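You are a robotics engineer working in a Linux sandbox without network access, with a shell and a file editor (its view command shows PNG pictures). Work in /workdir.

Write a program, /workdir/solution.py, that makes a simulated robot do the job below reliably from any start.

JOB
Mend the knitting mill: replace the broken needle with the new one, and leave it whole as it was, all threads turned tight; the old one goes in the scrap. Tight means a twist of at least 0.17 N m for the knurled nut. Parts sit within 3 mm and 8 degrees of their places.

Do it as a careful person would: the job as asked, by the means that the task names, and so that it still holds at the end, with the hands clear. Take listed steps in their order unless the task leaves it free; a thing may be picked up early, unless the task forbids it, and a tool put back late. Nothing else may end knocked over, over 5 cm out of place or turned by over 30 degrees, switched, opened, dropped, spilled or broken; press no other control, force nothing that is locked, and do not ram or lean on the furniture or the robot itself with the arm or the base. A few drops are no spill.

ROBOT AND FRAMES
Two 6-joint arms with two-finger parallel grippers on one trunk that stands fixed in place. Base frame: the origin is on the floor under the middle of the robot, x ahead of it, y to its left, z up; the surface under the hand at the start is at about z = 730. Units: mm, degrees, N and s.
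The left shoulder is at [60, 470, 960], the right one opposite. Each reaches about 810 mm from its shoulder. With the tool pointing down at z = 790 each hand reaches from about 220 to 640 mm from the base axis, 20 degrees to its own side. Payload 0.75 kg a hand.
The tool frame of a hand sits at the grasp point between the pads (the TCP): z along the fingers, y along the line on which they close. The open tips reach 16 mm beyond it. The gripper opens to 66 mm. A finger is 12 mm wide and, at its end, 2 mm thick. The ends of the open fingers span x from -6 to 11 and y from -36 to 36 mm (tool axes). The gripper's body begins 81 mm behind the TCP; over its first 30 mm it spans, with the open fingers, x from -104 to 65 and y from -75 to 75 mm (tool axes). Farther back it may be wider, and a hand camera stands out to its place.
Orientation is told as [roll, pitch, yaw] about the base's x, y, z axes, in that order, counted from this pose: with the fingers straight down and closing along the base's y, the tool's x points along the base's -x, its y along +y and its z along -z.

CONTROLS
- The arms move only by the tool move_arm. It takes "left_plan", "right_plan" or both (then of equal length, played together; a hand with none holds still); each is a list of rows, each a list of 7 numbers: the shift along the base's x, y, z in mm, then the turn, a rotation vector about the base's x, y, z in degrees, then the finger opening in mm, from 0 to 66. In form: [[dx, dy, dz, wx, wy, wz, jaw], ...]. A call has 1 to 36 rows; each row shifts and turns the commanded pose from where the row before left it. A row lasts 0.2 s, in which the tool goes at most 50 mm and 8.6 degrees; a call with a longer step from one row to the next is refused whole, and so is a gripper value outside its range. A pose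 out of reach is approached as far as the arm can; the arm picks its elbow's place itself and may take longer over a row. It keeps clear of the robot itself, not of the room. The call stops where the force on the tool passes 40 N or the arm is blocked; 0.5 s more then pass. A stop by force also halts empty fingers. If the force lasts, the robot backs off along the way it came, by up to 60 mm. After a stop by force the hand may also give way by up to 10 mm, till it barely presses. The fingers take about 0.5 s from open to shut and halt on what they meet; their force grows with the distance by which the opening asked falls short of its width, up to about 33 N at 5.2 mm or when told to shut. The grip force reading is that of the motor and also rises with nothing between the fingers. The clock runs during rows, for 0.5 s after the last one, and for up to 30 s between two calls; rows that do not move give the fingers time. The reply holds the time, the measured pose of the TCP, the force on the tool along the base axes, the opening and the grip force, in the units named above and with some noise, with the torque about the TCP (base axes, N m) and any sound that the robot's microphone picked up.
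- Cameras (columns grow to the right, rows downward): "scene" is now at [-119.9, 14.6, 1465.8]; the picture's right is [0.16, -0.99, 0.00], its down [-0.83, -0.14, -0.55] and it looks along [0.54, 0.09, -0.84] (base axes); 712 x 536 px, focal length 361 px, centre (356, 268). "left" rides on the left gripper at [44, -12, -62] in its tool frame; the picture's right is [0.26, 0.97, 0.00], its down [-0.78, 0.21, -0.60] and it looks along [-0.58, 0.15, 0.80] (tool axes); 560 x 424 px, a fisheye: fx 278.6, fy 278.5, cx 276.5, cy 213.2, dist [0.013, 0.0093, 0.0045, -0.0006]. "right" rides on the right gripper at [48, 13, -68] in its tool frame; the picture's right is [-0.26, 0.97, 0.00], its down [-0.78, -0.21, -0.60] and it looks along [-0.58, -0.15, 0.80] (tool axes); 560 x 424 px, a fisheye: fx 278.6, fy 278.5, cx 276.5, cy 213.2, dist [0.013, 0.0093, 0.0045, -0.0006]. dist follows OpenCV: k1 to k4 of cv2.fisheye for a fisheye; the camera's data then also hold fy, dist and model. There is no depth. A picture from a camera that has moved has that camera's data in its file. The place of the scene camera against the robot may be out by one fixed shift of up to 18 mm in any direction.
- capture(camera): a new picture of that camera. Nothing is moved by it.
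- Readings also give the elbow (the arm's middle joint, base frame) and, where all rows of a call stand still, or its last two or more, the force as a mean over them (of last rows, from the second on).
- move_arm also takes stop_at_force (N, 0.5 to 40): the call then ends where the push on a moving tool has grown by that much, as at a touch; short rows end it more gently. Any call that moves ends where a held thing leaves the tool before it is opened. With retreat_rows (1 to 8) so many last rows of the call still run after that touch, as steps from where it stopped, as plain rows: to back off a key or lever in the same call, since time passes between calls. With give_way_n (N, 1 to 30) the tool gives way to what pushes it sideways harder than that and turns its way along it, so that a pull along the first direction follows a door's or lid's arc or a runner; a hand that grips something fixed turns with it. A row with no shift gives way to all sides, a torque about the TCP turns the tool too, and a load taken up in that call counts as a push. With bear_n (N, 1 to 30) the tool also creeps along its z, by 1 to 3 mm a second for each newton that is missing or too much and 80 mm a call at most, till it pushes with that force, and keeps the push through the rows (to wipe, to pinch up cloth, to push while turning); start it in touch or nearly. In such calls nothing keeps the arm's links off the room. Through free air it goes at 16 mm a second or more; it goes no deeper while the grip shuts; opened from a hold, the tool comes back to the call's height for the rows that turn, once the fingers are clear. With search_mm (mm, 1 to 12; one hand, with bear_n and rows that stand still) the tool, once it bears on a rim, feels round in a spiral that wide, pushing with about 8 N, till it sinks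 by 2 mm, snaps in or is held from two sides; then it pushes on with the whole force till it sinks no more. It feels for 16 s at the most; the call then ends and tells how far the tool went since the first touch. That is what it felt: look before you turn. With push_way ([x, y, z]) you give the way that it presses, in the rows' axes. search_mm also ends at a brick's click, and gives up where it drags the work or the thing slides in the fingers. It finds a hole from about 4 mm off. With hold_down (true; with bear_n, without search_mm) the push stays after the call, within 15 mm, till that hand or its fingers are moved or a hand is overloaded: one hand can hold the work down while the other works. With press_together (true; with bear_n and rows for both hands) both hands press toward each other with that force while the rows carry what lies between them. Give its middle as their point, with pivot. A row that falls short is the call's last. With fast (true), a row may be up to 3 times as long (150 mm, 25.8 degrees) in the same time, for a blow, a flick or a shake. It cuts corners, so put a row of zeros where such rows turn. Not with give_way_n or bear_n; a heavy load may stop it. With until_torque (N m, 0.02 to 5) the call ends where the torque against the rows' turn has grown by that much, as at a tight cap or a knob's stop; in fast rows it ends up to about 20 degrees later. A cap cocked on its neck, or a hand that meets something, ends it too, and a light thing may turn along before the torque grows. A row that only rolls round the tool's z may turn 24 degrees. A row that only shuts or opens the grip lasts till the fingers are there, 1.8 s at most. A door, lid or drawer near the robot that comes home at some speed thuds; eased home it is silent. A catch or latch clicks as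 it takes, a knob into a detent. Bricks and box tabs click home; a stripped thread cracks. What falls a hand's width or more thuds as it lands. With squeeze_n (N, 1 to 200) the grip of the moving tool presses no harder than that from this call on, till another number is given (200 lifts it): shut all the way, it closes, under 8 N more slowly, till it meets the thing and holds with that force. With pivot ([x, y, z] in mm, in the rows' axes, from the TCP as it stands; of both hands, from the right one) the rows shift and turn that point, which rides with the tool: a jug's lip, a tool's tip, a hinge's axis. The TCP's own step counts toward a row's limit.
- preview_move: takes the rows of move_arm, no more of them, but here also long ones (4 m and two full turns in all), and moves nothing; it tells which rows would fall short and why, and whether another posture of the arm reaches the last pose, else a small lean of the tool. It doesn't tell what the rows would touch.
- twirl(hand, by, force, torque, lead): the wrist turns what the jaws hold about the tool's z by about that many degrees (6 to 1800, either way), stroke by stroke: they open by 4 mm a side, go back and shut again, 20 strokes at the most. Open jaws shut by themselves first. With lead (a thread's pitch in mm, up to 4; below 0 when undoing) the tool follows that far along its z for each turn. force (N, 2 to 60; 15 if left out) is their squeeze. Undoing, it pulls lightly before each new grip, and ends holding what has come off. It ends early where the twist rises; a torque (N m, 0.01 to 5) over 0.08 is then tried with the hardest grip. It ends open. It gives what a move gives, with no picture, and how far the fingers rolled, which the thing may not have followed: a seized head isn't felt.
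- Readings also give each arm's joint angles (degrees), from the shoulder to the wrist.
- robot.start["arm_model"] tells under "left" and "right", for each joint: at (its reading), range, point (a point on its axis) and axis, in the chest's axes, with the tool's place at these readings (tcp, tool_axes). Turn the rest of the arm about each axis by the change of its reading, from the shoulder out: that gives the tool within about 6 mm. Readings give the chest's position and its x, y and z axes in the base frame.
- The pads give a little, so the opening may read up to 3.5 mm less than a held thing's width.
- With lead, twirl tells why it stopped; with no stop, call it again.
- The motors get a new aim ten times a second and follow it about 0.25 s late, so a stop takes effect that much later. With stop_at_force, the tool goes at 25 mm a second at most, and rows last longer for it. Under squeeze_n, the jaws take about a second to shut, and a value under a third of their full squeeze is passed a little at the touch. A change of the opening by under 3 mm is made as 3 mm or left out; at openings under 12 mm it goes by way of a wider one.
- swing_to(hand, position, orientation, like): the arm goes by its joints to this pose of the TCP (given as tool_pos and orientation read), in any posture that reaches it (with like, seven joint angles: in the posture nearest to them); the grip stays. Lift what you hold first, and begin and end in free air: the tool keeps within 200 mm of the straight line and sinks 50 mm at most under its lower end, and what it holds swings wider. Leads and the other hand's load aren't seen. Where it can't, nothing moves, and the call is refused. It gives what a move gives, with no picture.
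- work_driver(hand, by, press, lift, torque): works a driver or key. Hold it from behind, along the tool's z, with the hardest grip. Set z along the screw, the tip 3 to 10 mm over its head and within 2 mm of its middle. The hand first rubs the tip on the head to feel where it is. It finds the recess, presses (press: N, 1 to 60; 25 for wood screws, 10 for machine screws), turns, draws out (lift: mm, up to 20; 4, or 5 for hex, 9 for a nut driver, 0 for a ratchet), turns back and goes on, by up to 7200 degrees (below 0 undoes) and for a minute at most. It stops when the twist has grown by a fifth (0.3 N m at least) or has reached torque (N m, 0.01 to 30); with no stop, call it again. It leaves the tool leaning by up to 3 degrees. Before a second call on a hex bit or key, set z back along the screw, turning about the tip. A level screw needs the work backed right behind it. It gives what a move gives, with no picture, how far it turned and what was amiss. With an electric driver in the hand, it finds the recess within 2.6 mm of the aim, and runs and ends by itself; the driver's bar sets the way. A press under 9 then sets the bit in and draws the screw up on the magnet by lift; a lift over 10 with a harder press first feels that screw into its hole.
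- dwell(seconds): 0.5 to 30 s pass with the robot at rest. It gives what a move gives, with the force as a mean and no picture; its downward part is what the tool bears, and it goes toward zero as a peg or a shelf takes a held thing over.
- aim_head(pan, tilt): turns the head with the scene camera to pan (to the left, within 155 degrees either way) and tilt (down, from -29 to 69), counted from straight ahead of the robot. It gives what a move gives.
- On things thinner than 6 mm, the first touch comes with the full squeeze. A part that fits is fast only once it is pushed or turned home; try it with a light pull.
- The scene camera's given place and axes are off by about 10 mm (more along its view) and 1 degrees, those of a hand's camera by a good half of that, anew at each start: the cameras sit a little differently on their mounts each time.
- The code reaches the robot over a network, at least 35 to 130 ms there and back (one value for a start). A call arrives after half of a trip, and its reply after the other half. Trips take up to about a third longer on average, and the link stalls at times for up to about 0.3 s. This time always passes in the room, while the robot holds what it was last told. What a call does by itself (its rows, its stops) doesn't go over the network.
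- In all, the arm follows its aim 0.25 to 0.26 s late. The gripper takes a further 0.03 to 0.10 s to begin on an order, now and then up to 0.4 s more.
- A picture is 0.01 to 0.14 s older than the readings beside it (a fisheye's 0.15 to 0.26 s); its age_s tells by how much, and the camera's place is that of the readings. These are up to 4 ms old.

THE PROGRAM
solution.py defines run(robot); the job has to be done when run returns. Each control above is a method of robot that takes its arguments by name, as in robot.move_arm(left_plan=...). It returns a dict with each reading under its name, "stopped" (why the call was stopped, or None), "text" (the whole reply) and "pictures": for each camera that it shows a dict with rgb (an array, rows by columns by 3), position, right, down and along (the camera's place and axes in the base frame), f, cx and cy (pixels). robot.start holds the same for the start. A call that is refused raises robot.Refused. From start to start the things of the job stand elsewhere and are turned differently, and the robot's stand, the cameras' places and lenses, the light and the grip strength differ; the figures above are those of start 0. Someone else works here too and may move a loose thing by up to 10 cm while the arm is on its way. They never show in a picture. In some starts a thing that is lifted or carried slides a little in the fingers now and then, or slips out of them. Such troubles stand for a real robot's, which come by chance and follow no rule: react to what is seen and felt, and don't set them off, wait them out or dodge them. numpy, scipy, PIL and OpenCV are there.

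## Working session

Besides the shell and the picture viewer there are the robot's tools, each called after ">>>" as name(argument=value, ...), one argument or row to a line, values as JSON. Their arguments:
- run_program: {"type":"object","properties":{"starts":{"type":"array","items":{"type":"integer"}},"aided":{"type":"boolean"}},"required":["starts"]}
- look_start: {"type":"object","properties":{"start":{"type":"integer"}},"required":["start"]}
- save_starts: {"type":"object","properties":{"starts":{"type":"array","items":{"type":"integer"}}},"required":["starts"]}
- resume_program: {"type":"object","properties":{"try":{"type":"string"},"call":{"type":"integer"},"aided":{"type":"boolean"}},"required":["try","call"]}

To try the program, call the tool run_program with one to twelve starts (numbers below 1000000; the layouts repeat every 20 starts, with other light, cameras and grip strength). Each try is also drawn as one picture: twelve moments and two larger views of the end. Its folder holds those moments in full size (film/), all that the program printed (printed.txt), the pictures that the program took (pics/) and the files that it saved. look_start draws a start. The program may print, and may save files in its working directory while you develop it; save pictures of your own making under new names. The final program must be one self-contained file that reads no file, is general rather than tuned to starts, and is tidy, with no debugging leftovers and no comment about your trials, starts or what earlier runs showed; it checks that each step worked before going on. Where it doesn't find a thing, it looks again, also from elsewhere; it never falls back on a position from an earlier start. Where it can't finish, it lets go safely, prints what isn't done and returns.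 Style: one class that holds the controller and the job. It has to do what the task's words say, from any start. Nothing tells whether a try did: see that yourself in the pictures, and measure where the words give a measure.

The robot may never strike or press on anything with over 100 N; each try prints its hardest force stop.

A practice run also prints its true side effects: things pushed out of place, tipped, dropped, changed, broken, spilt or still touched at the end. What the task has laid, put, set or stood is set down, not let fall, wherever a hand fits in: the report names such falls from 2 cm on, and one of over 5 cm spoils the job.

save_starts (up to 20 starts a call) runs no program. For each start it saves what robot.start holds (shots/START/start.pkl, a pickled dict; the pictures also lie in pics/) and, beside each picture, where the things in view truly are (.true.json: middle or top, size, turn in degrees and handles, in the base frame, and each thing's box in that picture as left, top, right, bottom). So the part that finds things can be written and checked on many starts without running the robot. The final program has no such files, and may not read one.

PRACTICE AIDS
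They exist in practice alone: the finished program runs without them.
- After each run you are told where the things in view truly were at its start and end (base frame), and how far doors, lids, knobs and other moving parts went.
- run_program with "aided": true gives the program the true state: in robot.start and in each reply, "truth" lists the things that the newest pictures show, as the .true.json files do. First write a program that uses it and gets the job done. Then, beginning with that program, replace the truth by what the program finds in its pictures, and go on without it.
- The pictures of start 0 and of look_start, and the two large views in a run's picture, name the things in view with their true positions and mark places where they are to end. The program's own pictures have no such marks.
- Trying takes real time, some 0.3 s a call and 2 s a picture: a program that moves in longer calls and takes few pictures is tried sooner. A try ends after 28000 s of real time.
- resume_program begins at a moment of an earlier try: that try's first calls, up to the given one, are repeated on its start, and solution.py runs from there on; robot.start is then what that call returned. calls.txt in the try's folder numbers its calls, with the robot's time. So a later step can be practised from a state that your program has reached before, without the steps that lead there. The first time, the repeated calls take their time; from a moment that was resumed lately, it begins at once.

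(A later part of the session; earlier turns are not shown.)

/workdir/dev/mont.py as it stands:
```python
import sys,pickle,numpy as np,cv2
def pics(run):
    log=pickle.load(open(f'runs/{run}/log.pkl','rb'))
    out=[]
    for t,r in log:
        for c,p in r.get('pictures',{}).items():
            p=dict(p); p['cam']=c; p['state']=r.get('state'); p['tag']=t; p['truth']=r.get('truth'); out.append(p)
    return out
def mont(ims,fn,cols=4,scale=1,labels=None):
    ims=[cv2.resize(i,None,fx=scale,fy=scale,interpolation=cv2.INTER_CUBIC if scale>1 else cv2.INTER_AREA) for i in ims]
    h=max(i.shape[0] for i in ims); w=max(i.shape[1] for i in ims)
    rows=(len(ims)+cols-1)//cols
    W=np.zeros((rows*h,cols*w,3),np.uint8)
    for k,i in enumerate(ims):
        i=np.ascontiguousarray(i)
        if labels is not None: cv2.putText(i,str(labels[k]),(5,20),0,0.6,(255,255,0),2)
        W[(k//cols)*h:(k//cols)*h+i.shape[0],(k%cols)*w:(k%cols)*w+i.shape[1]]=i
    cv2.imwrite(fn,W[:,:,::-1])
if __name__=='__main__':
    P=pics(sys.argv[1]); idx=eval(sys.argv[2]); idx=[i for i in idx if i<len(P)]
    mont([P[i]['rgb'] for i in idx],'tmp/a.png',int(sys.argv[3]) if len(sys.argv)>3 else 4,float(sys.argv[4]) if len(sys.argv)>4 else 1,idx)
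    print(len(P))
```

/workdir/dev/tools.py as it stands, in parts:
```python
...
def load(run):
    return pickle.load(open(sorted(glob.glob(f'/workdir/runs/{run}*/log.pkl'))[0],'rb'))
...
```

```bash
cd /workdir && cat src/e_move.py src/f_skill.py
```

```text
    # Moving

    def anchor(self, hand):
        """Set the robot's commanded pose, which it never tells, to a known one. The hand has to be in free air."""
        arm, q = self.arms[hand], self.joints(hand)
        T = forward(hand, q + lags(q).mean(0))
        place, angles = T[:3, 3].round(1), Rotation.from_matrix((T @ DOWN)[:3, :3]).as_euler("xyz", degrees=True).round(1)
        self.reply = self.robot.swing_to(hand=hand, position=place.tolist(), orientation=angles.tolist(),
                                         like=self.reply[hand + "_joint angles"])
        arm.command = pose(place, Rotation.from_euler("xyz", angles, degrees=True).as_matrix()) @ DOWN
        arm.adrift = False

    def play(self, hand, aims, wait=0, rest=2, **options):
        """Send the tool through the poses of these joint aims; False if the robot stopped short."""
        arm, rows = self.arms[hand], [np.zeros(6)] * wait
        for aim in aims:
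            goal = forward(hand, aim)
            d = gap(arm.command, goal)
            only_roll = norm(d[:3]) < 2 and norm(np.cross(d[3:], goal[:3, 2])) < 0.4
            for remaining in range(int(max(norm(d[:3]) / 45, norm(d[3:]) / (23 if only_roll else 8))) + 1, 0, -1):
                rows.append((gap(arm.command, goal) / remaining).round(1))
                arm.command = moved(arm.command, rows[-1])
        rows = [[*row.tolist(), arm.jaw] for row in rows + [np.zeros(6)] * rest]
        for first in range(0, len(rows), 36):
            before = self.joints(hand)
            self.reply = self.robot.move_arm(**{hand + "_plan": rows[first:first + 36]}, **options)
            self.doubt("arm", hand, 0.04 * np.sqrt(np.abs(self.joints(hand) - before) / [10, 10, 10, 10, 10, 100]))
            if self.reply["stopped"] or "out of reach" in self.reply["text"]:
                arm.command, arm.adrift = self.read(hand), True
                return False
        return True

    def follow(self, hand, path, push=None, **options):
        """Lead the joints through true angles, with the aims set ahead by their lag and by a downward push."""
        arm, q, aims = self.arms[hand], self.joints(hand), []
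        flex = -(push or 0) * jacobian(hand, path[-1], np.zeros(3))[2] * 0.18 / np.pi / STIFFNESS
        for wanted in np.array(path) - arm.offset:
            turning = np.abs(wanted - q) > 0.05
            arm.way, q = np.where(turning, np.sign(wanted - q), arm.way), np.where(turning, wanted, q)
            sides = (1 + np.outer([-1, 1], arm.way)) / 2
            aims.append(wanted + (sides * (lags(wanted) + arm.lags)).sum(0) + flex)
        done = self.play(hand, aims, **options)
        if done and push is None:
            miss = (wanted - self.joints(hand)).clip(-1.5, 1.5)
            arm.lags = arm.lags + (0.2 + 0.8 * sides) * miss * np.where(np.abs(miss) > 0.5, 0.7, 0.35)
        return done

    def roll(self, hand, angle, **options):
        """Turn the wrist alone to an angle."""
        aim = inverse(hand, self.arms[hand].command)
        angles = np.linspace(aim[5], angle, int(abs(angle - aim[5]) / 23) + 2)[1:]
        return self.play(hand, [np.r_[aim[:5], a] for a in angles], **options)

    def line(self, hand, T, step=20.0, **options):
        start = self.where(hand)
        d = gap(start, T)
        count = int(max(norm(d[:3]) / step, norm(d[3:]) / 6)) + 1
        path = [inverse(hand, moved(start, d * k / count)) for k in range(1, count + 1)]
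        if leeway(path[-1]) < -4:
            raise Trouble(f"the {hand} hand can't reach")
        return self.follow(hand, path, **options)

    def reach(self, hand, T, tolerance, point=np.eye(4), tries=6):
        """Correct the tool's pose till a point that it carries is within the tolerance."""
        for _ in range(tries):
            miss = gap(self.where(hand) @ point, T @ point) * [1, 1, 0.4, 0.8, 0.8, 0.8]
            if max(norm(miss[:3]), norm(miss[3:])) < tolerance:
                return True
            self.line(hand, T)
        return False

    def jaws(self, hand, opening, squeeze=200):
        self.arms[hand].jaw = float(opening)
        self.play(hand, [], rest=4, squeeze_n=squeeze)

    def room(self, hand, opening, ignore=(), carried=None, other=None):
        """A function that tells how far the hand at a pose, with what it carries, keeps from everything else."""
        carried = {name: self.things[name].T for name in self.parts_on(hand)} if carried is None else carried
        mine = [(finger_shape(opening) + palm_shape(), np.eye(4))] + [(self.things[n].shape, T) for n, T in carried.items()]
        fixed = [(thing.shape, self.where(name)) for name, thing in self.things.items()
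                 if self.known(name) and name not in (*ignore, *carried) and thing.parent != hand]
        if partner(hand) not in ignore:
            fixed.append((finger_shape(self.opening(partner(hand))) + palm_shape(), self.where(partner(hand))))
        fixed = [(shape, inv(T), put(T, skin(shape))) for shape, T in fixed + (other or [])]
        corners = np.concatenate([put(T, s.corners) for shape, T in mine for s in shape])

        def clearance(tool):
            tips, back = put(tool, corners), inv(tool)
            least = distance(PLATFORM, tips, min(tips[:, 2].min() - TABLE_Z, 60))
            for shape, into, points in fixed:
                least = distance(shape, put(into, tips), least)
                for own, T in mine:
                    least = distance(own, put(inv(T) @ back, points), least)
            return least
        return clearance

    def travel(self, hand, T, margin=18.0):
        """Go by the joints to a pose in free air, in as low an arch as keeps clear."""
        clearance = self.room(hand, max(self.opening(hand), self.arms[hand].jaw))
        if self.arms[hand].adrift and clearance(self.where(hand)) > 15:
            self.anchor(hand)
        start, end = self.joints(hand) + self.arms[hand].offset, inverse(hand, T)
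        if leeway(end) < -2:
            raise Trouble(f"the {hand} hand can't reach")
        margin = min(margin, clearance(self.where(hand)) - 3, clearance(T) - 3)
        for lift in (0, 8, 16, 26, 38):
            count = int(max(np.abs(end - start) / [3.5, 3.5, 5, 6, 6, 6]) + lift / 3) + 2
            s = np.linspace(0, 1, count + 1)[1:, None]
            path = start + (end - start) * (s - np.sin(2 * np.pi * s) / 8) - lift * np.sin(np.pi * s) * np.eye(6)[1]
            if all(clearance(forward(hand, q)) > margin for q in path[::-2]):
                if not self.follow(hand, path):
                    raise Trouble(f"the {hand} arm was stopped on its way")
                return
        raise Trouble(f"the {hand} hand has no clear way")

    def withdraw(self, hand):
        """Take a hand to its own side, out of the other's way and out of the head's view."""
        side = np.sign(SHOULDER[hand][1])
        T = flat(290, 400 * side, 1010, -15 * side) @ DOWN
        if norm(gap(self.where(hand), T)[:3]) > 40:
            self.travel(hand, T)

    def face(self, hand, target, away, swing=0):
        """Point the hand at a place, so that its camera has a clear view of it."""
        clearance = self.room(hand, 66)
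        for extra in (0, 40, 90):
            for lean in (0, 12, 24, 36, 48, 60):
                T = flat(*target, bearing(hand, target)) @ turn("y", -lean) @ turn("z", swing) @ DOWN @ pose((0, 0, -away - extra))
                if leeway(inverse(hand, T)) > 12 and clearance(T) > 45:
                    return self.travel(hand, T)
        raise Trouble(f"the {hand} hand has no place to look from")

    # Planning

    def ease(self, hand, T):
        """How well a pose suits the arm: away from the joint limits and from the far side of the table."""
        tips = put(T, np.concatenate([s.corners for s in palm_shape()]))
        return min(leeway(inverse(hand, T)), 24) - max((tips[:, 0] - 0.25 * (tips[:, 2] - TABLE_Z)).max() - 530, 0) / 4

    def holds(self, name, hands=HANDS, goals=()):
        """The ways to take a part and bring it to these poses, as (merit, hand, grasp), the best first."""
        thing, found = self.things[name], []
        for hand in hands:
            clearance = self.room(hand, thing.opening, (name, partner(hand)), {})
            for G in thing.grasps:
                tools = [T @ G for T in (self.where(name), *goals)]
                poses = [P for T in tools for P in (T, raised(T, thing.depth + 25))]
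                if min(leeway(inverse(hand, P)) for P in poses) > 3:
                    space = min(clearance(T @ pose((0, 0, -back))) for T in tools for back in (0, 15))
                    upright = -max(T[2, 2] for T in tools)
                    if space > 0.5:
                        merit = min(self.ease(hand, P) for P in poses) + 4 * min(space, 5) + 25 * upright
                        found.append((merit - abs(inverse(hand, tools[0])[5]) / 30, hand, G))
        return sorted(found, key=lambda way: -way[0])

    def press_points(self, hand):
        """Poses in which the shut fingers hold the ring down, with their angle from the guide, the nearest first."""
        clearance = self.room(hand, 0, [partner(hand)])
        for angle in (-30, -45, -60, 65, -75, 78, -105, 105):
            spot, found = put(self.where("mill") @ turn("z", angle), (69, 0, 90)), []
            for swing, lean, roll in product((-30, 0, 30), (20, 35, 50, 65), (-40, 0, 40)):
                T = grasp(spot, bearing(hand, spot) + swing, lean) @ turn("z", roll) @ pose((-8, 0, -16))
                ease = min(self.ease(hand, T), self.ease(hand, raised(T, 40)))
                if ease > 6 and clearance(raised(T, 8)) > 5.5:
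                    found.append((ease - abs(roll) / 20, T))
            for _, T in sorted(found, key=lambda way: -way[0]):
                yield abs(angle), T

    def two_hands(self):
        """The hand and grasp that pull the guide, and the pose on the mill in which the other hand presses."""
        points, body, found = {hand: list(self.press_points(hand)) for hand in HANDS}, finger_shape(28) + palm_shape(), []
        for merit, hand, G in self.holds("guide"):
            tool = self.where("guide") @ G
            clearance = self.room(partner(hand), 0, [*self.things, hand],
                                  other=[(body, T) for T in (tool, raised(tool, 40), tool @ pose((0, 0, -45)))])
            angle, T = next(((a, T) for a, T in points[partner(hand)] if clearance(T) > 16), (999, None))
            found.append((merit - angle / 4, hand, G, None if T is None else inv(self.where("mill")) @ T))
        if not found:
            raise Trouble("no hand can take the guide")
        return max(found, key=lambda way: way[0])[1:]

    def free_place(self, name, hand, G):
        """A pose on the table where a part held in this grasp can stand, well away from all else."""
        thing, now, found = self.things[name], self.where(name), []
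        own = skin(thing.shape)[::5] * [1, 1, 0]
        others = np.concatenate([put(self.where(n), skin(t.shape)[::5]) for n, t in self.things.items()
                                 if n != name and self.known(n) and t.parent not in HANDS])
        away = ndimage.distance_transform_edt(np.histogram2d(*others[:, :2].T, GRID)[0] == 0) * CELL
        on_table = ndimage.distance_transform_edt(self.table) * CELL
        for x in range(290, 470, 20):
            for y in range(-440, 441, 20):
                for swing in (-40, -20, 0, 20, 40):
                    shift = bearing(hand, np.array([x, y, 0])) - bearing(hand, now[:3, 3])
                    P = flat(x, y, TABLE_Z, heading(now) + shift + swing)
                    cells = tuple(np.digitize(put(P, own)[:, k], GRID[k][1:-1]) for k in (0, 1))
                    space = min(away[cells].min(), 3 * on_table[cells].min())
                    if space > 25:
                        found.append((min(space, 75) / 3 - norm(P[:2, 3] - now[:2, 3]) / 40 - abs(swing) / 20, P))
        found = [(merit + min(self.ease(hand, P @ G), self.ease(hand, raised(P @ G, 60))), P) for merit, P in found]
        clearance = self.room(hand, thing.opening, (name, partner(hand)), {})
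        for _, P in sorted(found, key=lambda place: -place[0]):
            if leeway(inverse(hand, P @ G)) > 5 and clearance(raised(P @ G, 20)) > 22:
                return P
        raise Trouble(f"there is no room on the table for the {name}")

    # Handling

    def root(self, name):
        parent = self.things[name].parent
        return self.root(parent) if parent in self.things else name

    def close_in(self, hand, name, G, opening):
        """Bring the hand before a pose on a thing, and look at the thing from there."""
        self.arms[hand].jaw = float(opening)
        self.travel(hand, self.where(name) @ G @ pose((0, 0, -45)))
        if not self.sight(self.capture(hand), self.root(name)):
            raise Trouble(f"the {name} isn't where it was")

    def grip(self, hand, name, G):
        thing = self.things[name]
        self.close_in(hand, name, G, thing.opening)
        self.reach(hand, self.where(name) @ G @ pose((0, 0, -30)), 1.3)
        self.line(hand, self.where(name) @ G, step=8)
        self.reach(hand, self.where(name) @ G, 1.0, tries=3)
        self.jaws(hand, 0)
        if abs(self.opening(hand) - thing.width) > 2.5:
            raise Trouble(f"the grip missed the {name}")
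        off = untwist(inv(self.where(name) @ G) @ self.where(hand)) * [1, 0, 1, 0, 1, 0]
        self.loosen(self.root(name), 1, 0.5)
        self.settle(name, hand, inv(G @ twist(off)), [0.5, 0.5, 0.5, 0.8, 0.8, 0.8])

    def steady(self, hand, P):
        """Press the mill down with the shut fingers."""
        self.close_in(hand, "mill", raised(P, 25) @ pose((0, 0, 25)), 0)
        self.reach(hand, raised(self.where("mill") @ P, 12), 2)
        self.line(hand, raised(self.where("mill") @ P, -2), push=0)
        self.line(hand, raised(self.where(hand), -2), push=11)
        self.loosen("mill", 1, 0.5)

    def draw(self, hand, depth, most):
        """Pull what the hand holds straight up out of its seat, harder only while it stays put."""
        start, pull, height = self.where(hand), 0.0, 0.0
        while height < depth + 2:
            here = self.where(hand)
            aim = pose(here[:3, 3], start[:3, :3])
            self.line(hand, raised(aim, 12 if height > 5 else 5), push=-pull)
            self.show(hand, 'draw %.0f' % pull, start)
            before, height = height, gap(start, self.where(hand))[2]
            pull = 0.0 if height - before > 5 else pull + 2.0
            if pull > most:
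                return False
        return True

    def set_down(self, hand, name, P):
        """Stand the part in the hand at a pose on the table and let go."""
        thing = self.things[name]
        self.travel(hand, raised(P @ inv(thing.T), 30))
        self.sight(self.capture(hand), name)
        T = P @ inv(thing.T)
        self.reach(hand, raised(T, 8), 1.5)
        for _ in range(5):
            aim = raised(T, gap(T, self.where(hand))[2] - 6)
            self.line(hand, aim, push=0)
            self.show(hand, 'down', T)
            if gap(aim, self.where(hand))[2] > 3.5:
                break
        self.line(hand, self.where(hand), push=0)
        stands = self.where(name)
        self.jaws(hand, thing.opening)
        self.settle(name, None, flat(*stands[:2, 3], TABLE_Z, heading(stands)), [1, 1, 0, 0, 0, 2])
        self.line(hand, self.where(hand) @ pose((0, 0, -45)), step=10)
        return self.sight(self.capture(hand), name)
```

```bash
cd /workdir && cat src/g_job.py dev/wrap.py dev/ex.py dev/s3.py dev/build.py dev/tools.py dev/v.py
```

```text
    # The job

    def survey(self):
        """Find the things and the broken needle, and learn how the arms and their cameras truly stand."""
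        for hand in HANDS:
            self.sight(self.develop(hand, self.robot.start["pictures"][hand]), hand)
        for hand in HANDS:
            self.withdraw(hand)
        for part, T in HOME.items():
            self.settle(part, "mill", T, np.zeros(6))
        for name in ("mill", "tray", "stand"):
            self.find(name)
        self.map_table()
        votes = np.zeros(12)
        for hand in HANDS:
            for swing, opening in ((-35, 24), (45, 50)):
                self.arms[hand].jaw = float(opening)
                self.face(hand, put(self.where("mill"), (0, 0, 100)), 140, swing)
                shot = self.capture(hand)
                self.sight(shot, hand)
                if self.sight(shot, "mill"):
                    votes += self.orange_slots(shot)
            self.withdraw(hand)
        if votes.max() < 0.5:
            raise Trouble("the broken needle isn't to be seen")
        self.slot = slot_pose(votes.argmax())
        self.things["mill"].shape = mill_shape(votes.argmax())
        self.settle("old needle", "mill", self.slot, np.zeros(6))

    def map_table(self):
        """Note where the head sees the bare table, or only things that it knows."""
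        shot = self.overview(0)
        cells = np.stack(np.meshgrid(*[edges[1:] - CELL / 2 for edges in GRID], TABLE_Z, indexing="ij"), -1)[:, :, 0]
        C = put(inv(self.viewpoint(shot)), cells)
        colour = cast(self.split(shot, None)[1], unit(C.reshape(-1, 3)))[1].reshape(C.shape[:2])
        green = sample(colour_map(shot, GREEN, 1.5), project(shot.lens, C)) > 0.4
        self.table = ndimage.binary_closing(green | (colour != GREEN) & (colour != FINGER), iterations=3)

    def orange_slots(self, shot):
        stems = np.array([put(slot_pose(k), [(-2, 0, z) for z in range(48, 72, 3)]) for k in range(12)])
        C = put(self.seen_from(shot, "mill"), stems)
        image = ndimage.maximum_filter(colour_map(shot, ORANGE, 0.5), 3)
        return (sample(image, project(shot.lens, C)) * in_view(shot, C)).mean(1)

    def find(self, name):
        """Look all over the table for a thing with the head."""
        for pan in (0, 20, -20):
            shot = self.overview(pan)
            if self.spot(shot, name):
                return
        raise Trouble(f"the {name} isn't to be seen")

    def overview(self, pan):
        if abs(self.reply["head pan, tilt"][0] - pan) + abs(self.reply["head pan, tilt"][1] - 54) > 2:
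            self.reply = self.robot.aim_head(pan=pan, tilt=54)
            self.reply = self.robot.dwell(seconds=0.5)
        if self.latest is None or self.latest[0] != self.reply["t"]:
            self.latest = self.reply["t"], self.capture("scene")
        return self.latest[1]



import pickle as _pk, time as _tm, traceback as _tb, copy as _cp
np.set_printoptions(precision=2, suppress=True, linewidth=200)
class Proxy:
    def __init__(s, robot):
        s.r, s.start, s.Refused, s.n, s.calls = robot, robot.start, robot.Refused, 0, []
        s.truth = robot.start.get('truth')
    def __getattr__(s, name):
        def call(**kw):
            r = getattr(s.r, name)(**kw); s.n += 1
            if r.get('truth'): s.truth = r['truth']
            s.calls.append((s.n, name, kw, {k: v for k, v in r.items() if k != 'pictures'}))
            if r.get('stopped') or 'sound' in r.get('text', '') or 'out of reach' in r.get('text', ''):
                note('  !', name, [l for l in r['text'].split('\n') if not l.startswith(('left_', 'right_', 'chest', 'head', 'left joints', 'right joints'))])
            return r
        return call
_RESUME = []; _LOG = []; _T0 = _tm.time(); _P = [None]
def note(*a):
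    _LOG.append('%3d %4.0f ' % (_P[0].n if _P[0] else 0, _tm.time() - _T0) + ' '.join(str(x) for x in a))
class Dev(Mender):
    def __init__(s, robot):
        _P[0] = Proxy(robot); s.shots = []; s.marks = []; s.moves = []
        if _RESUME:
            import base64, zlib
            s.robot = _P[0]; s.robot.n = _RESUME[0]; s.things = make_things(); s.latest = None
            s.restore(_pk.loads(zlib.decompress(base64.b64decode(_RESUME[1]))))
        else: super().__init__(_P[0])
    def state(s):
        d = {k: v for k, v in s.__dict__.items() if k not in ('robot', 'shots', 'marks', 'moves', 'latest')}
        d['reply'] = {k: v for k, v in s.reply.items() if k not in ('pictures', 'arm_model')}
        d['things'] = {n: Record(parent=t.parent, T=t.T) for n, t in s.things.items()}
        return _cp.deepcopy(d)
    def restore(s, d):
        d = _cp.deepcopy(d)
        for n, t in d.pop('things').items(): s.things[n].parent, s.things[n].T = t.parent, t.T
        s.__dict__.update(d)
        if s.slot is not None: s.things['mill'].shape = mill_shape(round(heading(s.slot) / 30) % 12)
    def mark(s, tag):
        s.marks.append((tag, s.robot.n, s.state())); note('== mark', tag, 't', s.reply['t'])
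    def develop(s, camera, picture):
        p = dict(picture); p['rgb'] = cv2.imencode('.png', picture['rgb'])[1]
        s.shots.append(dict(camera=camera, picture=p, before=s.state(), n=s.robot.n, truth=s.robot.truth, fits=[]))
        shot = super().develop(camera, picture); shot.index = len(s.shots) - 1
        return shot
    def measure(s, shot, name, *a, **k):
        f = super().measure(shot, name, *a, **k); s.lastfit = (round(f.share, 2), round(float(f.score), 2))
        s.shots[shot.index]['fits'].append((name, f.T, f.share)); return f
    def sight(s, shot, name, *a, **k):
        T0 = s.seen_from(shot, name); r = super().sight(shot, name, *a, **k)
        note('pic', shot.index, shot.camera, name, r, *s.lastfit, untwist(inv(T0) @ s.seen_from(shot, name)).round(1)); s.shots[shot.index]['after'] = s.state(); return r
    def spot(s, shot, name, *a, **k):
        r = super().spot(shot, name, *a, **k)
        note('pic', shot.index, shot.camera, 'spot', name, r, untwist(s.where(name)).round(0) if r else ''); s.shots[shot.index]['after'] = s.state(); return r
    def follow(s, hand, path, *a, **k):
        q0 = s.joints(hand); sag = s.arms[hand].lags.copy(); r = super().follow(hand, path, *a, **k)
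        s.moves.append(dict(n=s.robot.n, hand=hand, q0=q0, want=path[-1] - s.arms[hand].offset, q=s.joints(hand), cmd=inverse(hand, s.arms[hand].command), sag=sag, way=s.arms[hand].way.copy(), rows=len(path), a=a, k=k))
        return r
    def show(s, hand, tag='', T=None):
        r = s.reply
        note(tag, hand, untwist(inv(s.where('mill')) @ s.where(hand) @ DOWN).round(1) if T is None else gap(T, s.where(hand)).round(1), 'F', r[hand + '_contact_force'], 'o', r[hand + '_opening'], r[hand + '_finger_force'], 'e', inverse(hand, s.arms[hand].command) - s.joints(hand))
    def true(s, *names):
        for t in s.robot.truth or []:
            if any(n in t['name'] for n in names): note('    true', t['name'], t['centre'], t['yaw'], t['tilt'], t['foot_top_z'])
    def save(s):
        _pk.dump(dict(shots=s.shots, marks=s.marks, moves=s.moves, calls=s.robot.calls, end=s.state()), open('log.pkl', 'wb'))
        open('notes.txt', 'w').write('\n'.join(_LOG) + '\n')
def run(robot):
    m = Dev(robot)
    try: script(m)
    except Exception: note(_tb.format_exc()); print(_tb.format_exc()[-500:])
    finally: m.save()
def peek(m,h,n,away=110,swing=0):
    m.face(h,m.where(n)[:3,3],away,swing); return m.capture(h)
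def park(m,h,n):
    m.line(h,raised(m.where(h),20)); s=m.capture(h); m.sight(s,'mill'); m.sight(s,n); m.true(n.split()[-1])
    P=m.free_place(n,h,inv(m.things[n].T)); note('park',n,untwist(P).round(0)); m.set_down(h,n,P); m.true(n.split()[-1]); m.mark(n+' parked')
def script(m):
    m.survey(); m.mark('survey')
    h,G,P=m.two_hands(); o=partner(h)
    m.steady(o,P); m.show(o,'steady',m.where('mill')@P)
    m.grip(h,'guide',G); m.mark('guide gripped')
    ok=m.draw(h,20,14); note(ok)
    m.line(o,raised(m.where(o),30),push=0); m.withdraw(o)
    park(m,h,'guide')
    n='left nut'; _,h,G=m.holds(n)[0]
    m.grip(h,n,G); m.mark('nut gripped'); m.jaws(h,34)
    for k in range(10):
        m.arms[h].jaw=34.; m.roll(h,150,wait=1,rest=0)
        T=m.where('mill')@raised(HOME[n],k*.8)@G; T=pose(T[:3,3],forward(h,np.r_[inverse(h,T)[:5],150])[:3,:3]); m.reach(h,T,1.0,tries=3)
        m.arms[h].jaw=0.; m.roll(h,-150,wait=1,rest=1); m.show(h,'stroke %d'%k)
        if not 19<m.opening(h)<24: break
        T=m.where(h); m.line(h,raised(T,6),push=0); m.show(h,'pull',T); m.capture(h); m.true('nut'); m.mark('stroke %d'%k)
        if gap(T,m.where(h))[2]>4.5: break
# build.py script [run mark]
import sys,glob,pickle,base64,zlib,ast
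src=''.join(open(f).read() for f in sorted(glob.glob('/workdir/src/[a-z]_*.py')))+open('/workdir/dev/wrap.py').read()+open('/workdir/dev/ex.py').read()+open(sys.argv[1]).read()
if len(sys.argv)>2:
    f=sorted(glob.glob(f'/workdir/runs/{sys.argv[2]}*/log.pkl'))[0]
    log=pickle.load(open(f,'rb')); ms=[x for x in log['marks'] if x[0]==sys.argv[3] or str(x[1])==sys.argv[3]]
    tag,n,st=ms[int(sys.argv[4]) if len(sys.argv)>4 else 0]
    src+='\n_RESUME[:]=[%d,%r]\n'%(n,base64.b64encode(zlib.compress(pickle.dumps(st))).decode())
    print('resume',f.split('/')[-2],'call',n)
ast.parse(src); open('/workdir/solution.py','w').write(src)
import sys,os,glob,pickle,time,json
import numpy as np, cv2
np.set_printoptions(precision=2,suppress=True,linewidth=200)
sys.path.insert(0,'/workdir/dev')
from mont import mont
def source(): return ''.join(open(f).read() for f in sorted(glob.glob('/workdir/src/[a-z]_*.py')))
open('/workdir/tmp/sol.py','w').write(source()); sys.path.insert(0,'/workdir/tmp')
from sol import *
def overlay(m,shot,names,scale=2,crop=None,raw=False):
    rgb=shot.lens['rgb'] if raw else shot.rgb.clip(0,255).astype(np.uint8)
    im=cv2.resize(rgb,None,fx=scale,fy=scale,interpolation=cv2.INTER_CUBIC); allp=[]
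    for n in names:
        if n not in HANDS and m.things[n].T is None: continue
        own,others=m.split(shot,n); e=outline(shot,own,m.seen_from(shot,n),others,3.)
        for p,a,b in zip(e.pixels,e.a,e.b):
            q=(p+.5)*scale-.5; allp.append(q); cv2.circle(im,(int(q[0]*16),int(q[1]*16)),10,(0,255,255) if a!=b else (255,255,0),-1,cv2.LINE_AA,4)
    if crop and allp:
        c=(np.min(allp,0)+np.max(allp,0))/2; return cv2.getRectSubPix(im,crop,tuple(float(round(x)) for x in c))
    return im
exec(open('/workdir/dev/wrap.py').read())
def load(run):
    return pickle.load(open(sorted(glob.glob(f'/workdir/runs/{run}*/log.pkl'))[0],'rb'))
_ST=pickle.load(open('/workdir/shots/0/start.pkl','rb'))
def revive(log,i,when='after'):
    sh=log['shots'][i]; m=Dev(Record(start=_ST,Refused=Exception)); m.restore(sh['before'])
    p=dict(sh['picture']); p['rgb']=cv2.imdecode(p['rgb'],1); shot=m.develop(sh['camera'],p)
    if when=='after' and 'after' in sh: m.restore(sh['after'])
    return m,shot
def layout(s):
    """A Dev with the things of layout s and both hands withdrawn."""
    L=pickle.load(open('/workdir/tmp/lay.pkl','rb'))[s]
    m=Dev(Record(start=_ST,Refused=Exception)); m.restore([x for x in load('010')['marks'] if x[0]=='survey'][0][2])
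    m.things['mill'].T=flat(*L['c'],730,L['a'])
    if L['new']: m.things['stand'].T=flat(*L['new'][0][:2],730,L['new'][1])
    return m
def sethand(m,h,T,opening=None):
    m.arms[h].offset=np.zeros(6); m.reply[h+'_tool_pos']=T[:3,3]; m.reply[h+'_orientation']=Rotation.from_matrix((T@inv(DOWN))[:3,:3]).as_euler('xyz',degrees=True)
    if opening is not None: m.reply[h+'_opening']=opening
from tools import *
# v.py run idx cols scale [names|-] [crop]
log=load(sys.argv[1]); idx=[i for i in eval(sys.argv[2]) if i<len(log['shots'])]; ims=[]
for i in idx:
    m,shot=revive(log,i); names=sys.argv[5].split(',') if len(sys.argv)>5 else [n for n in dict.fromkeys(f[0] for f in log['shots'][i]['fits'])]
    names=[n for n in names if n!='-']
    im=overlay(m,shot,names,float(sys.argv[4]),raw=True)
    if len(sys.argv)>6:
        x0,x1,y0,y1=[int(v*float(sys.argv[4])) for v in eval(sys.argv[6])]; im=im[y0:y1,x0:x1]
    ims.append(im)
mont(ims,'tmp/a.png',int(sys.argv[3]),1,idx)
```

```bash
cd /workdir && cat runs/022*/notes.txt | cut -c1-220 | tail -75; ls runs/022*/; ls runs/022*/film
```

```text
  0    0 pic 0 left left True 0.96 0.69 [-15.1  -0.8  15.    0.2  -0.2  -0.6]
  0    1 pic 1 right right True 0.85 0.64 [ 4.   9.3 -2.   0.4  0.5 -0.6]
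  7   10 pic 2 scene spot mill True [317.   0. 730.   0.  -0.  -4.]
  7   10 pic 2 scene spot tray True [508. 169. 730.  -0.  -0.  90.]
  7   10 pic 2 scene spot stand True [ 471. -284.  730.    0.   -0.  -88.]
  9   15 pic 3 left left True 0.79 0.73 [-0. -0. -0. -0. -0.  0.]
  9   16 pic 3 left mill True 0.76 0.63 [-16.2   6.    2.6  -3.2   3.2   0. ]
 11   20 pic 4 left left True 0.97 0.94 [-0.1  0.   0.2 -0.   0.  -0. ]
 11   20 pic 4 left mill True 0.79 0.73 [-0.2  0.9 -0.1  0.1  0.1  0. ]
 14   27 pic 5 right right True 0.89 0.87 [ 0.   0.  -0.1  0.   0.1 -0. ]
 14   28 pic 5 right mill True 0.79 0.69 [ 6.1 -1.1  0.2 -0.3 -2.   0.9]
 16   32 pic 6 right right True 0.8 0.64 [-0.1  0.   0.1  0.   0.   0. ]
 16   32 pic 6 right mill True 0.73 0.69 [ 0.  -0.1  0.2  0.   0.  -0. ]
 17   35 == mark survey t 45.5
 19   43 pic 7 right mill True 0.55 0.43 [ 1.8  1.6  0.3  0.3 -0.5 -0.2]
 22   54 steady right [ 2.4 -0.1  1.4  0.2 -0.8  0.1] F [-1.5, 0.2, 27.4] o 0.0 23.9 e [ 0.28  2.78  1.02 -2.98 -2.25 -0.18]
 24   76 pic 8 left mill True 0.72 0.75 [-0.4 -1.4 -0.3 -0.1  0.2  0. ]
 29  101 == mark guide gripped t 71.1
 30  106 draw 0 left [ 0.2  0.2  0.2  0.   0.4 -0.1] F [-1.0, -1.9, -9.9] o 14.8 32.9 e [ 0.03 -2.95 -0.69  0.38  0.36 -0.07]
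 31  112 draw 2 left [ 0.1 -0.8  4.5  0.3 -0.1 -0.1] F [-2.8, 1.6, -8.9] o 14.8 33.1 e [ 0.07 -3.4  -0.57  0.6  -0.45 -0.09]
 32  120 draw 4 left [ 1.  -1.6  9.3  0.6 -0.3 -0.7] F [-3.7, 0.9, -11.7] o 14.8 33.2 e [ 0.28 -3.9  -0.98  0.98 -0.43 -0.47]
 33  125 draw 6 left [10.4 -7.  41.4 -1.2 -2.8 -0.6] F [0.2, -2.4, -7.5] o 14.8 33.1 e [ 0.15 -3.32 -0.15  0.35 -0.27  0.07]
 33  125 True
 37  137 pic 9 left mill True 0.88 0.88 [ 0.9  0.9 -0.   0.  -0.  -0.8]
 37  138 pic 9 left guide True 0.57 0.5 [ 0.2 -0.2  0.2  0.1  0.9 -0.9]
 37  138     true yarn guide [407.0, 4.0, 878.0] -95.0 1 [847.0, 910.0]
 37  139 park guide [330. 220. 730.   0.   0.  24.]
 39  147 pic 10 left guide True 0.69 0.58 [ 3.1  0.1 -3.8 -0.2 -3.3  0.2]
 41  150 down left [ 0.5 -0.4  3.5 -0.1 -0.2  0.2] F [-4.6, 3.9, 3.9] o 14.8 32.8 e [ 0.17 -0.06 -0.64 -0.05 -0.05  0.06]
 42  151 down left [ 0.2  0.3 -1.  -0.2 -0.1  0.1] F [-0.1, -3.0, 9.3] o 14.8 32.9 e [ 0.03  0.24 -0.11  0.25  0.11 -0.5 ]
 43  152 down left [ 2.  -1.3 -0.8 -0.2 -0.5  0. ] F [-7.3, 9.8, 17.0] o 14.8 33.6 e [-0.09  0.75 -0.52  0.21 -0.58 -0.68]
 47  157 pic 11 left guide False 0.19 0.17 [-0. -0. -0.  0.  0.  0.]
 47  157     true yarn guide [295.0, 201.0, 740.0] -65.0 52 [701.0, 778.0]
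 47  157 == mark guide parked t 102.2
 49  162 pic 12 left mill True 0.66 0.58 [ 0.5  0.   0.1  0.  -0.  -0.3]
 55  170 == mark nut gripped t 117.4
 60  186 stroke 0 left [  0.5  93.5 113.3  -0.1   0.2 102.3] F [2.4, -1.3, -0.2] o 21.5 33.0 e [-0.2  -2.4  -0.38  0.04 -0.18 -0.42]
 61  190 pull left [-1.2  0.2  0.2  0.3  0.3  0.2] F [1.4, -3.1, -8.0] o 21.5 32.9 e [-0.07 -3.12 -0.69 -0.07  0.66 -0.03]
 62  192     true knurled nut [324.0, 113.0, 831.0] -156.0 0 [821.0, 842.0]
 62  192 == mark stroke 0 t 129.4
 67  207 stroke 1 left [ -1.1  94.4 112.8   0.4   0.1 102.4] F [-2.6, 5.3, 9.0] o 21.1 32.6 e [-0.16 -0.06 -0.68 -0.02 -0.34 -0.26]
 68  211 pull left [-0.8 -1.   3.2  0.4  0.3 -0.2] F [-0.7, -1.7, -14.6] o 21.1 32.8 e [-0.04 -3.06 -0.36 -0.14 -0.15  0.09]
 69  212     true knurled nut [323.0, 112.0, 835.0] 143.0 1 [824.0, 846.0]
 69  212 == mark stroke 1 t 142.5
 72  227 stroke 2 left [ -0.6  92.4 114.6  -0.1   0.2 102.1] F [-6.8, 7.2, 4.9] o 21.1 33.2 e [ 0.2   0.01 -0.25  0.19 -0.1  -0.43]
 73  229 pull left [ 0.   0.1  0.5  0.1  0.  -0.2] F [1.4, -5.2, -14.5] o 21.1 33.1 e [ 0.05 -3.03 -0.99 -0.04  0.84  0.18]
 74  231     true knurled nut [324.0, 114.0, 833.0] 81.0 0 [823.0, 844.0]
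 74  231 == mark stroke 2 t 152.8
 78  245 stroke 3 left [ -0.6  94.3 115.    0.2   0.2 102.4] F [1.5, -1.8, -1.4] o 21.5 33.0 e [ 0.05 -2.42 -0.31  0.19 -0.16 -0.26]
 79  247 pull left [-0.2  0.4  1.8  0.3  0.2  0. ] F [2.3, -5.4, -11.8] o 21.5 32.9 e [ 0.06 -2.99 -0.79  0.02  0.44 -0.22]
 80  249     true knurled nut [324.0, 116.0, 835.0] 20.0 1 [825.0, 846.0]
 80  249 == mark stroke 3 t 164.3
 84  267 stroke 4 left [ -2.1  94.8 115.6   0.1   0.2 101.9] F [3.8, -4.1, -0.8] o 21.1 32.8 e [-0.1  -2.17 -0.42  0.15 -0.02 -0.72]
 85  270 pull left [-0.8 -0.8  1.9  0.3  0.2  0.2] F [5.3, -6.4, -12.2] o 21.1 33.0 e [ 0.   -3.12 -0.56 -0.03  0.4   0.23]
 86  271     true knurled nut [321.0, 118.0, 836.0] -66.0 1 [826.0, 847.0]
 86  271 == mark stroke 4 t 176.2
 89  283 stroke 5 left [ -0.6  95.9 112.8   0.5  -0.2 102.5] F [-0.9, 1.8, 3.5] o 0.0 24.4 e [ 0.   -0.39 -0.22 -0.1   0.06 -0.08]
calls.txt
film
film.png
log.pkl
notes.txt
pics
printed.txt
solution.py
00_0s.png
01_12s.png
02_24s.png
03_40s.png
04_53s.png
05_71s.png
06_84s.png
07_109s.png
08_123s.png
09_137s.png
10_168s.png
11_186s.png
```

View /workdir/start0/pics/000_scene.png

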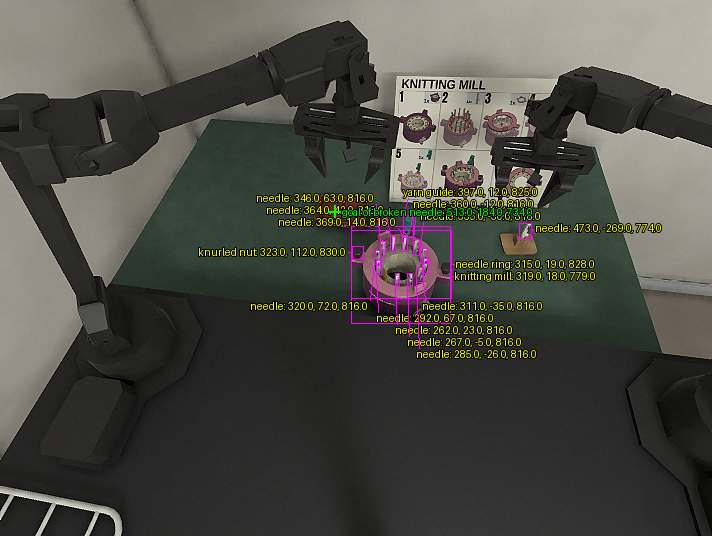

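```bash
cd /workdir && python dev/v.py 022 "[9,10,11,13,16,17]" 3 1.0 && echo ok
```

```text
ok
```

View /workdir/tmp/a.png

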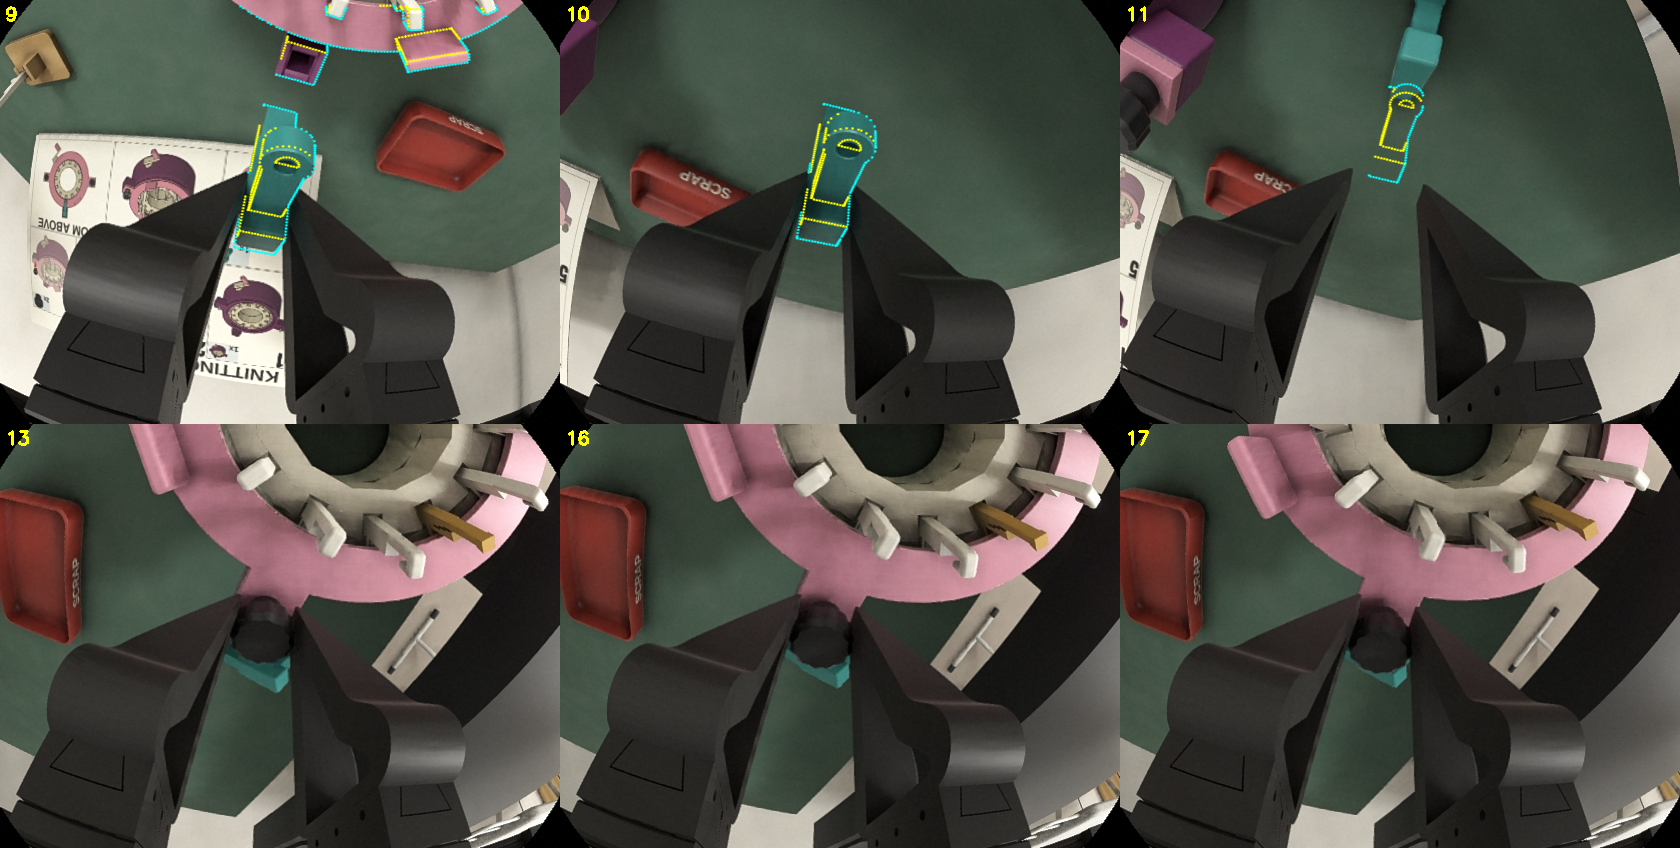

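View /workdir/runs/022_start0/film.png

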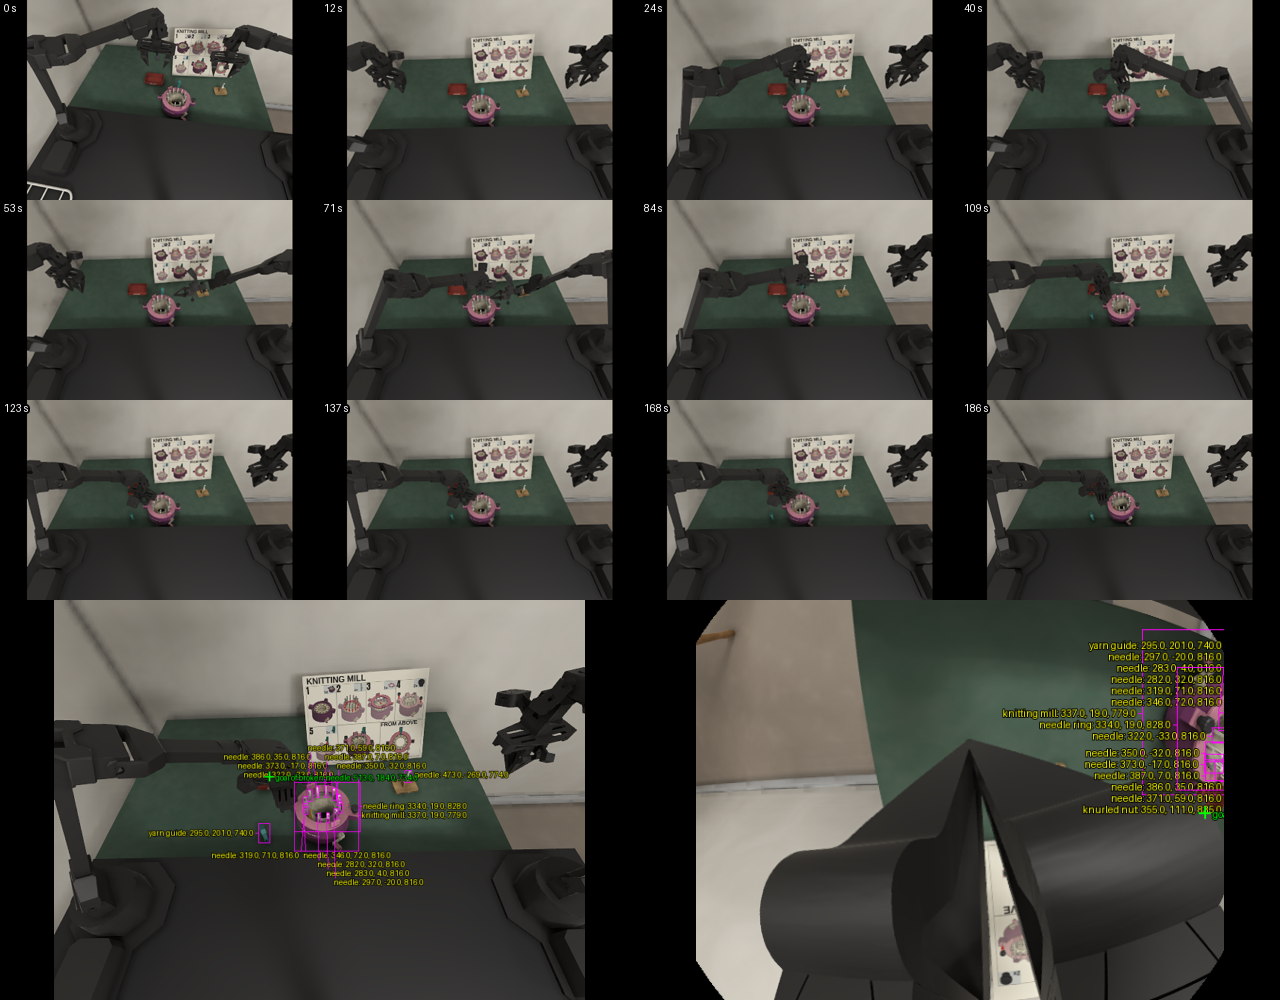

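```bash
cd /workdir && cat runs/022*/printed.txt | tail; python - <<'E'
import sys; sys.path.insert(0,'dev')
from tools import *
log=load('022')
for n,name,kw,r in log['calls']:
    if 36<=n<=46 or n>=83:
        rows=np.array(kw.get('left_plan',[[0]*7]))
        print(n,name,len(rows),rows[:,:6].sum(0),rows[-1,6],r['t'],r['left_tool_pos'],r['left_orientation'],r['left_contact_force'],r['left_moment'],r['left_opening'])
E
```

```text
36 move_arm 4 [-0.7 -0.2 14.3  0.3  0.6 -0.2] 0.0 85.0 [422.1, 7.2, 899.9] [-3.9, -23.1, -1.3] [-0.2, 0.0, -7.9] [-0.25, -0.22, -0.08] 14.8Traceback (most recent call last):
  File "<stdin>", line 7, in <module>
KeyError: 't'
```

```bash
cd /workdir && python dev/v.py 022 "[9,10]" 2 4 - "(200,360,70,290)" && cp tmp/a.png tmp/b.png && python dev/v.py 022 "[9,10]" 2 4 guide "(200,360,70,290)" && python -c "
import cv2,numpy as np
a=cv2.imread('tmp/a.png');b=cv2.imread('tmp/b.png');cv2.imwrite('tmp/a.png',cv2.resize(np.hstack([b,a]),None,fx=.7,fy=.7,interpolation=cv2.INTER_AREA))"
```

```text
(no output)
```

View /workdir/tmp/a.png

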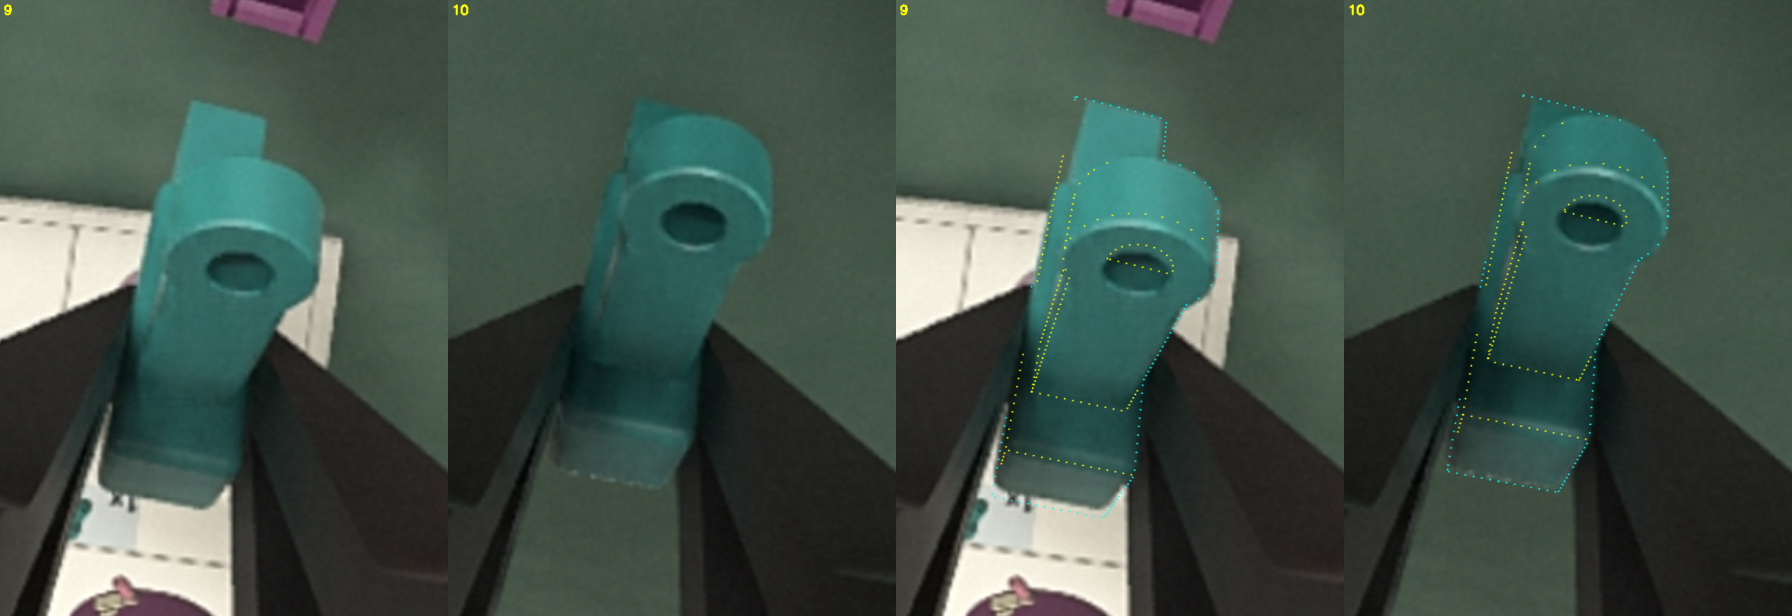

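```bash
cd /workdir && python - <<'E'
import sys; sys.path.insert(0,'dev')
from tools import *
log=load('022')
for n,name,kw,r in log['calls']:
    if n>=83 and 't' in r:
        rows=np.array(kw.get('left_plan',[[0]*7]))
        print(n,name,len(rows),rows[:,:6].sum(0),rows[-1,6],r['t'],r['left_tool_pos'],r['left_orientation'],r['left_contact_force'],r['left_moment'],r['left_opening'])
t=[x for x in log['shots'][9]['truth']]
for x in t:
    if 'needle' not in x['name'] or 'ring' in x['name']: print(x)
E
python dev/v.py 022 "[9]" 1 8 - "(250,350,15,110)"; cp tmp/a.png tmp/b.png; ls start0/pics shots/0; ls runs
```

```text
83 move_arm 3 [ 1.2 -1.7 17.3 -1.7 -1.3  0.5] 34.0 170.9 [322.9, 111.2, 847.9] [3.7, -1.3, 160.0] [10.1, -12.2, -4.5] [0.17, 0.07, -0.06] 34.4
84 move_arm 16 [  0.    0.    0.    4.7  26.8 299.1] 0.0 174.9 [320.8, 112.6, 848.7] [3.1, 2.7, 99.8] [3.8, -4.1, -0.8] [-0.09, 0.13, -0.07] 21.1
85 move_arm 3 [-0.3 -1.4 10.  -0.4 -0.1 -0.6] 0.0 176.2 [319.9, 111.7, 850.6] [3.3, 2.4, 100.0] [5.3, -6.4, -12.2] [-0.04, -0.09, 0.03] 21.1
87 move_arm 15 [   0.     0.     0.    -4.5  -29.  -298. ] 34.0 180.4 [321.0, 110.6, 861.4] [4.2, -0.9, 160.5] [1.8, -1.9, -3.2] [0.18, 0.12, 0.0] 34.0
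88 move_arm 3 [ -0.8   6.  -27.7   2.3   1.5  -0.5] 34.0 181.6 [322.6, 111.8, 848.4] [3.7, -1.3, 159.8] [0.4, -1.3, 4.6] [0.2, 0.32, 0.08] 34.0
89 move_arm 16 [  0.    0.    0.   12.5  16.9 300. ] 0.0 185.6 [322.4, 113.6, 845.8] [3.1, 2.2, 100.4] [-0.9, 1.8, 3.5] [-0.02, 0.1, -0.01] 0.0
{'name': 'knitting mill', 'centre': [320.0, 19.0, 779.0], 'size': [212.0, 211.0, 99.0], 'yaw': -96.0, 'tilt': 0, 'foot_top_z': [730.0, 829.0]}
{'name': 'needle ring', 'centre': [316.0, 19.0, 828.0], 'size': [212.0, 160.0, 28.0], 'yaw': -96.0, 'tilt': 0, 'foot_top_z': [814.0, 842.0]}
{'name': 'yarn guide', 'centre': [407.0, 4.0, 878.0], 'size': [16.0, 49.0, 62.0], 'yaw': -95.0, 'tilt': 1, 'foot_top_z': [847.0, 910.0]}
{'name': 'knurled nut', 'centre': [326.0, 113.0, 830.0], 'size': [23.0, 23.0, 21.0], 'yaw': -96.0, 'tilt': 0, 'foot_top_z': [820.0, 841.0]}
shots/0:
pics
start.pkl

start0/pics:
000_left.json
000_left.png
000_right.json
000_right.png
000_scene.json
000_scene.png
002_start0
003_start0
004_start0
005_start0
005_start13
005_start9
006_start0
007_start0
008_start0
009_start0
010_start0
011_start0
012_start0
013_start0
014_start0
015_start0
016_start0
017_start0
018_start0
019_start0
020_start0
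021_start0
022_start0
```

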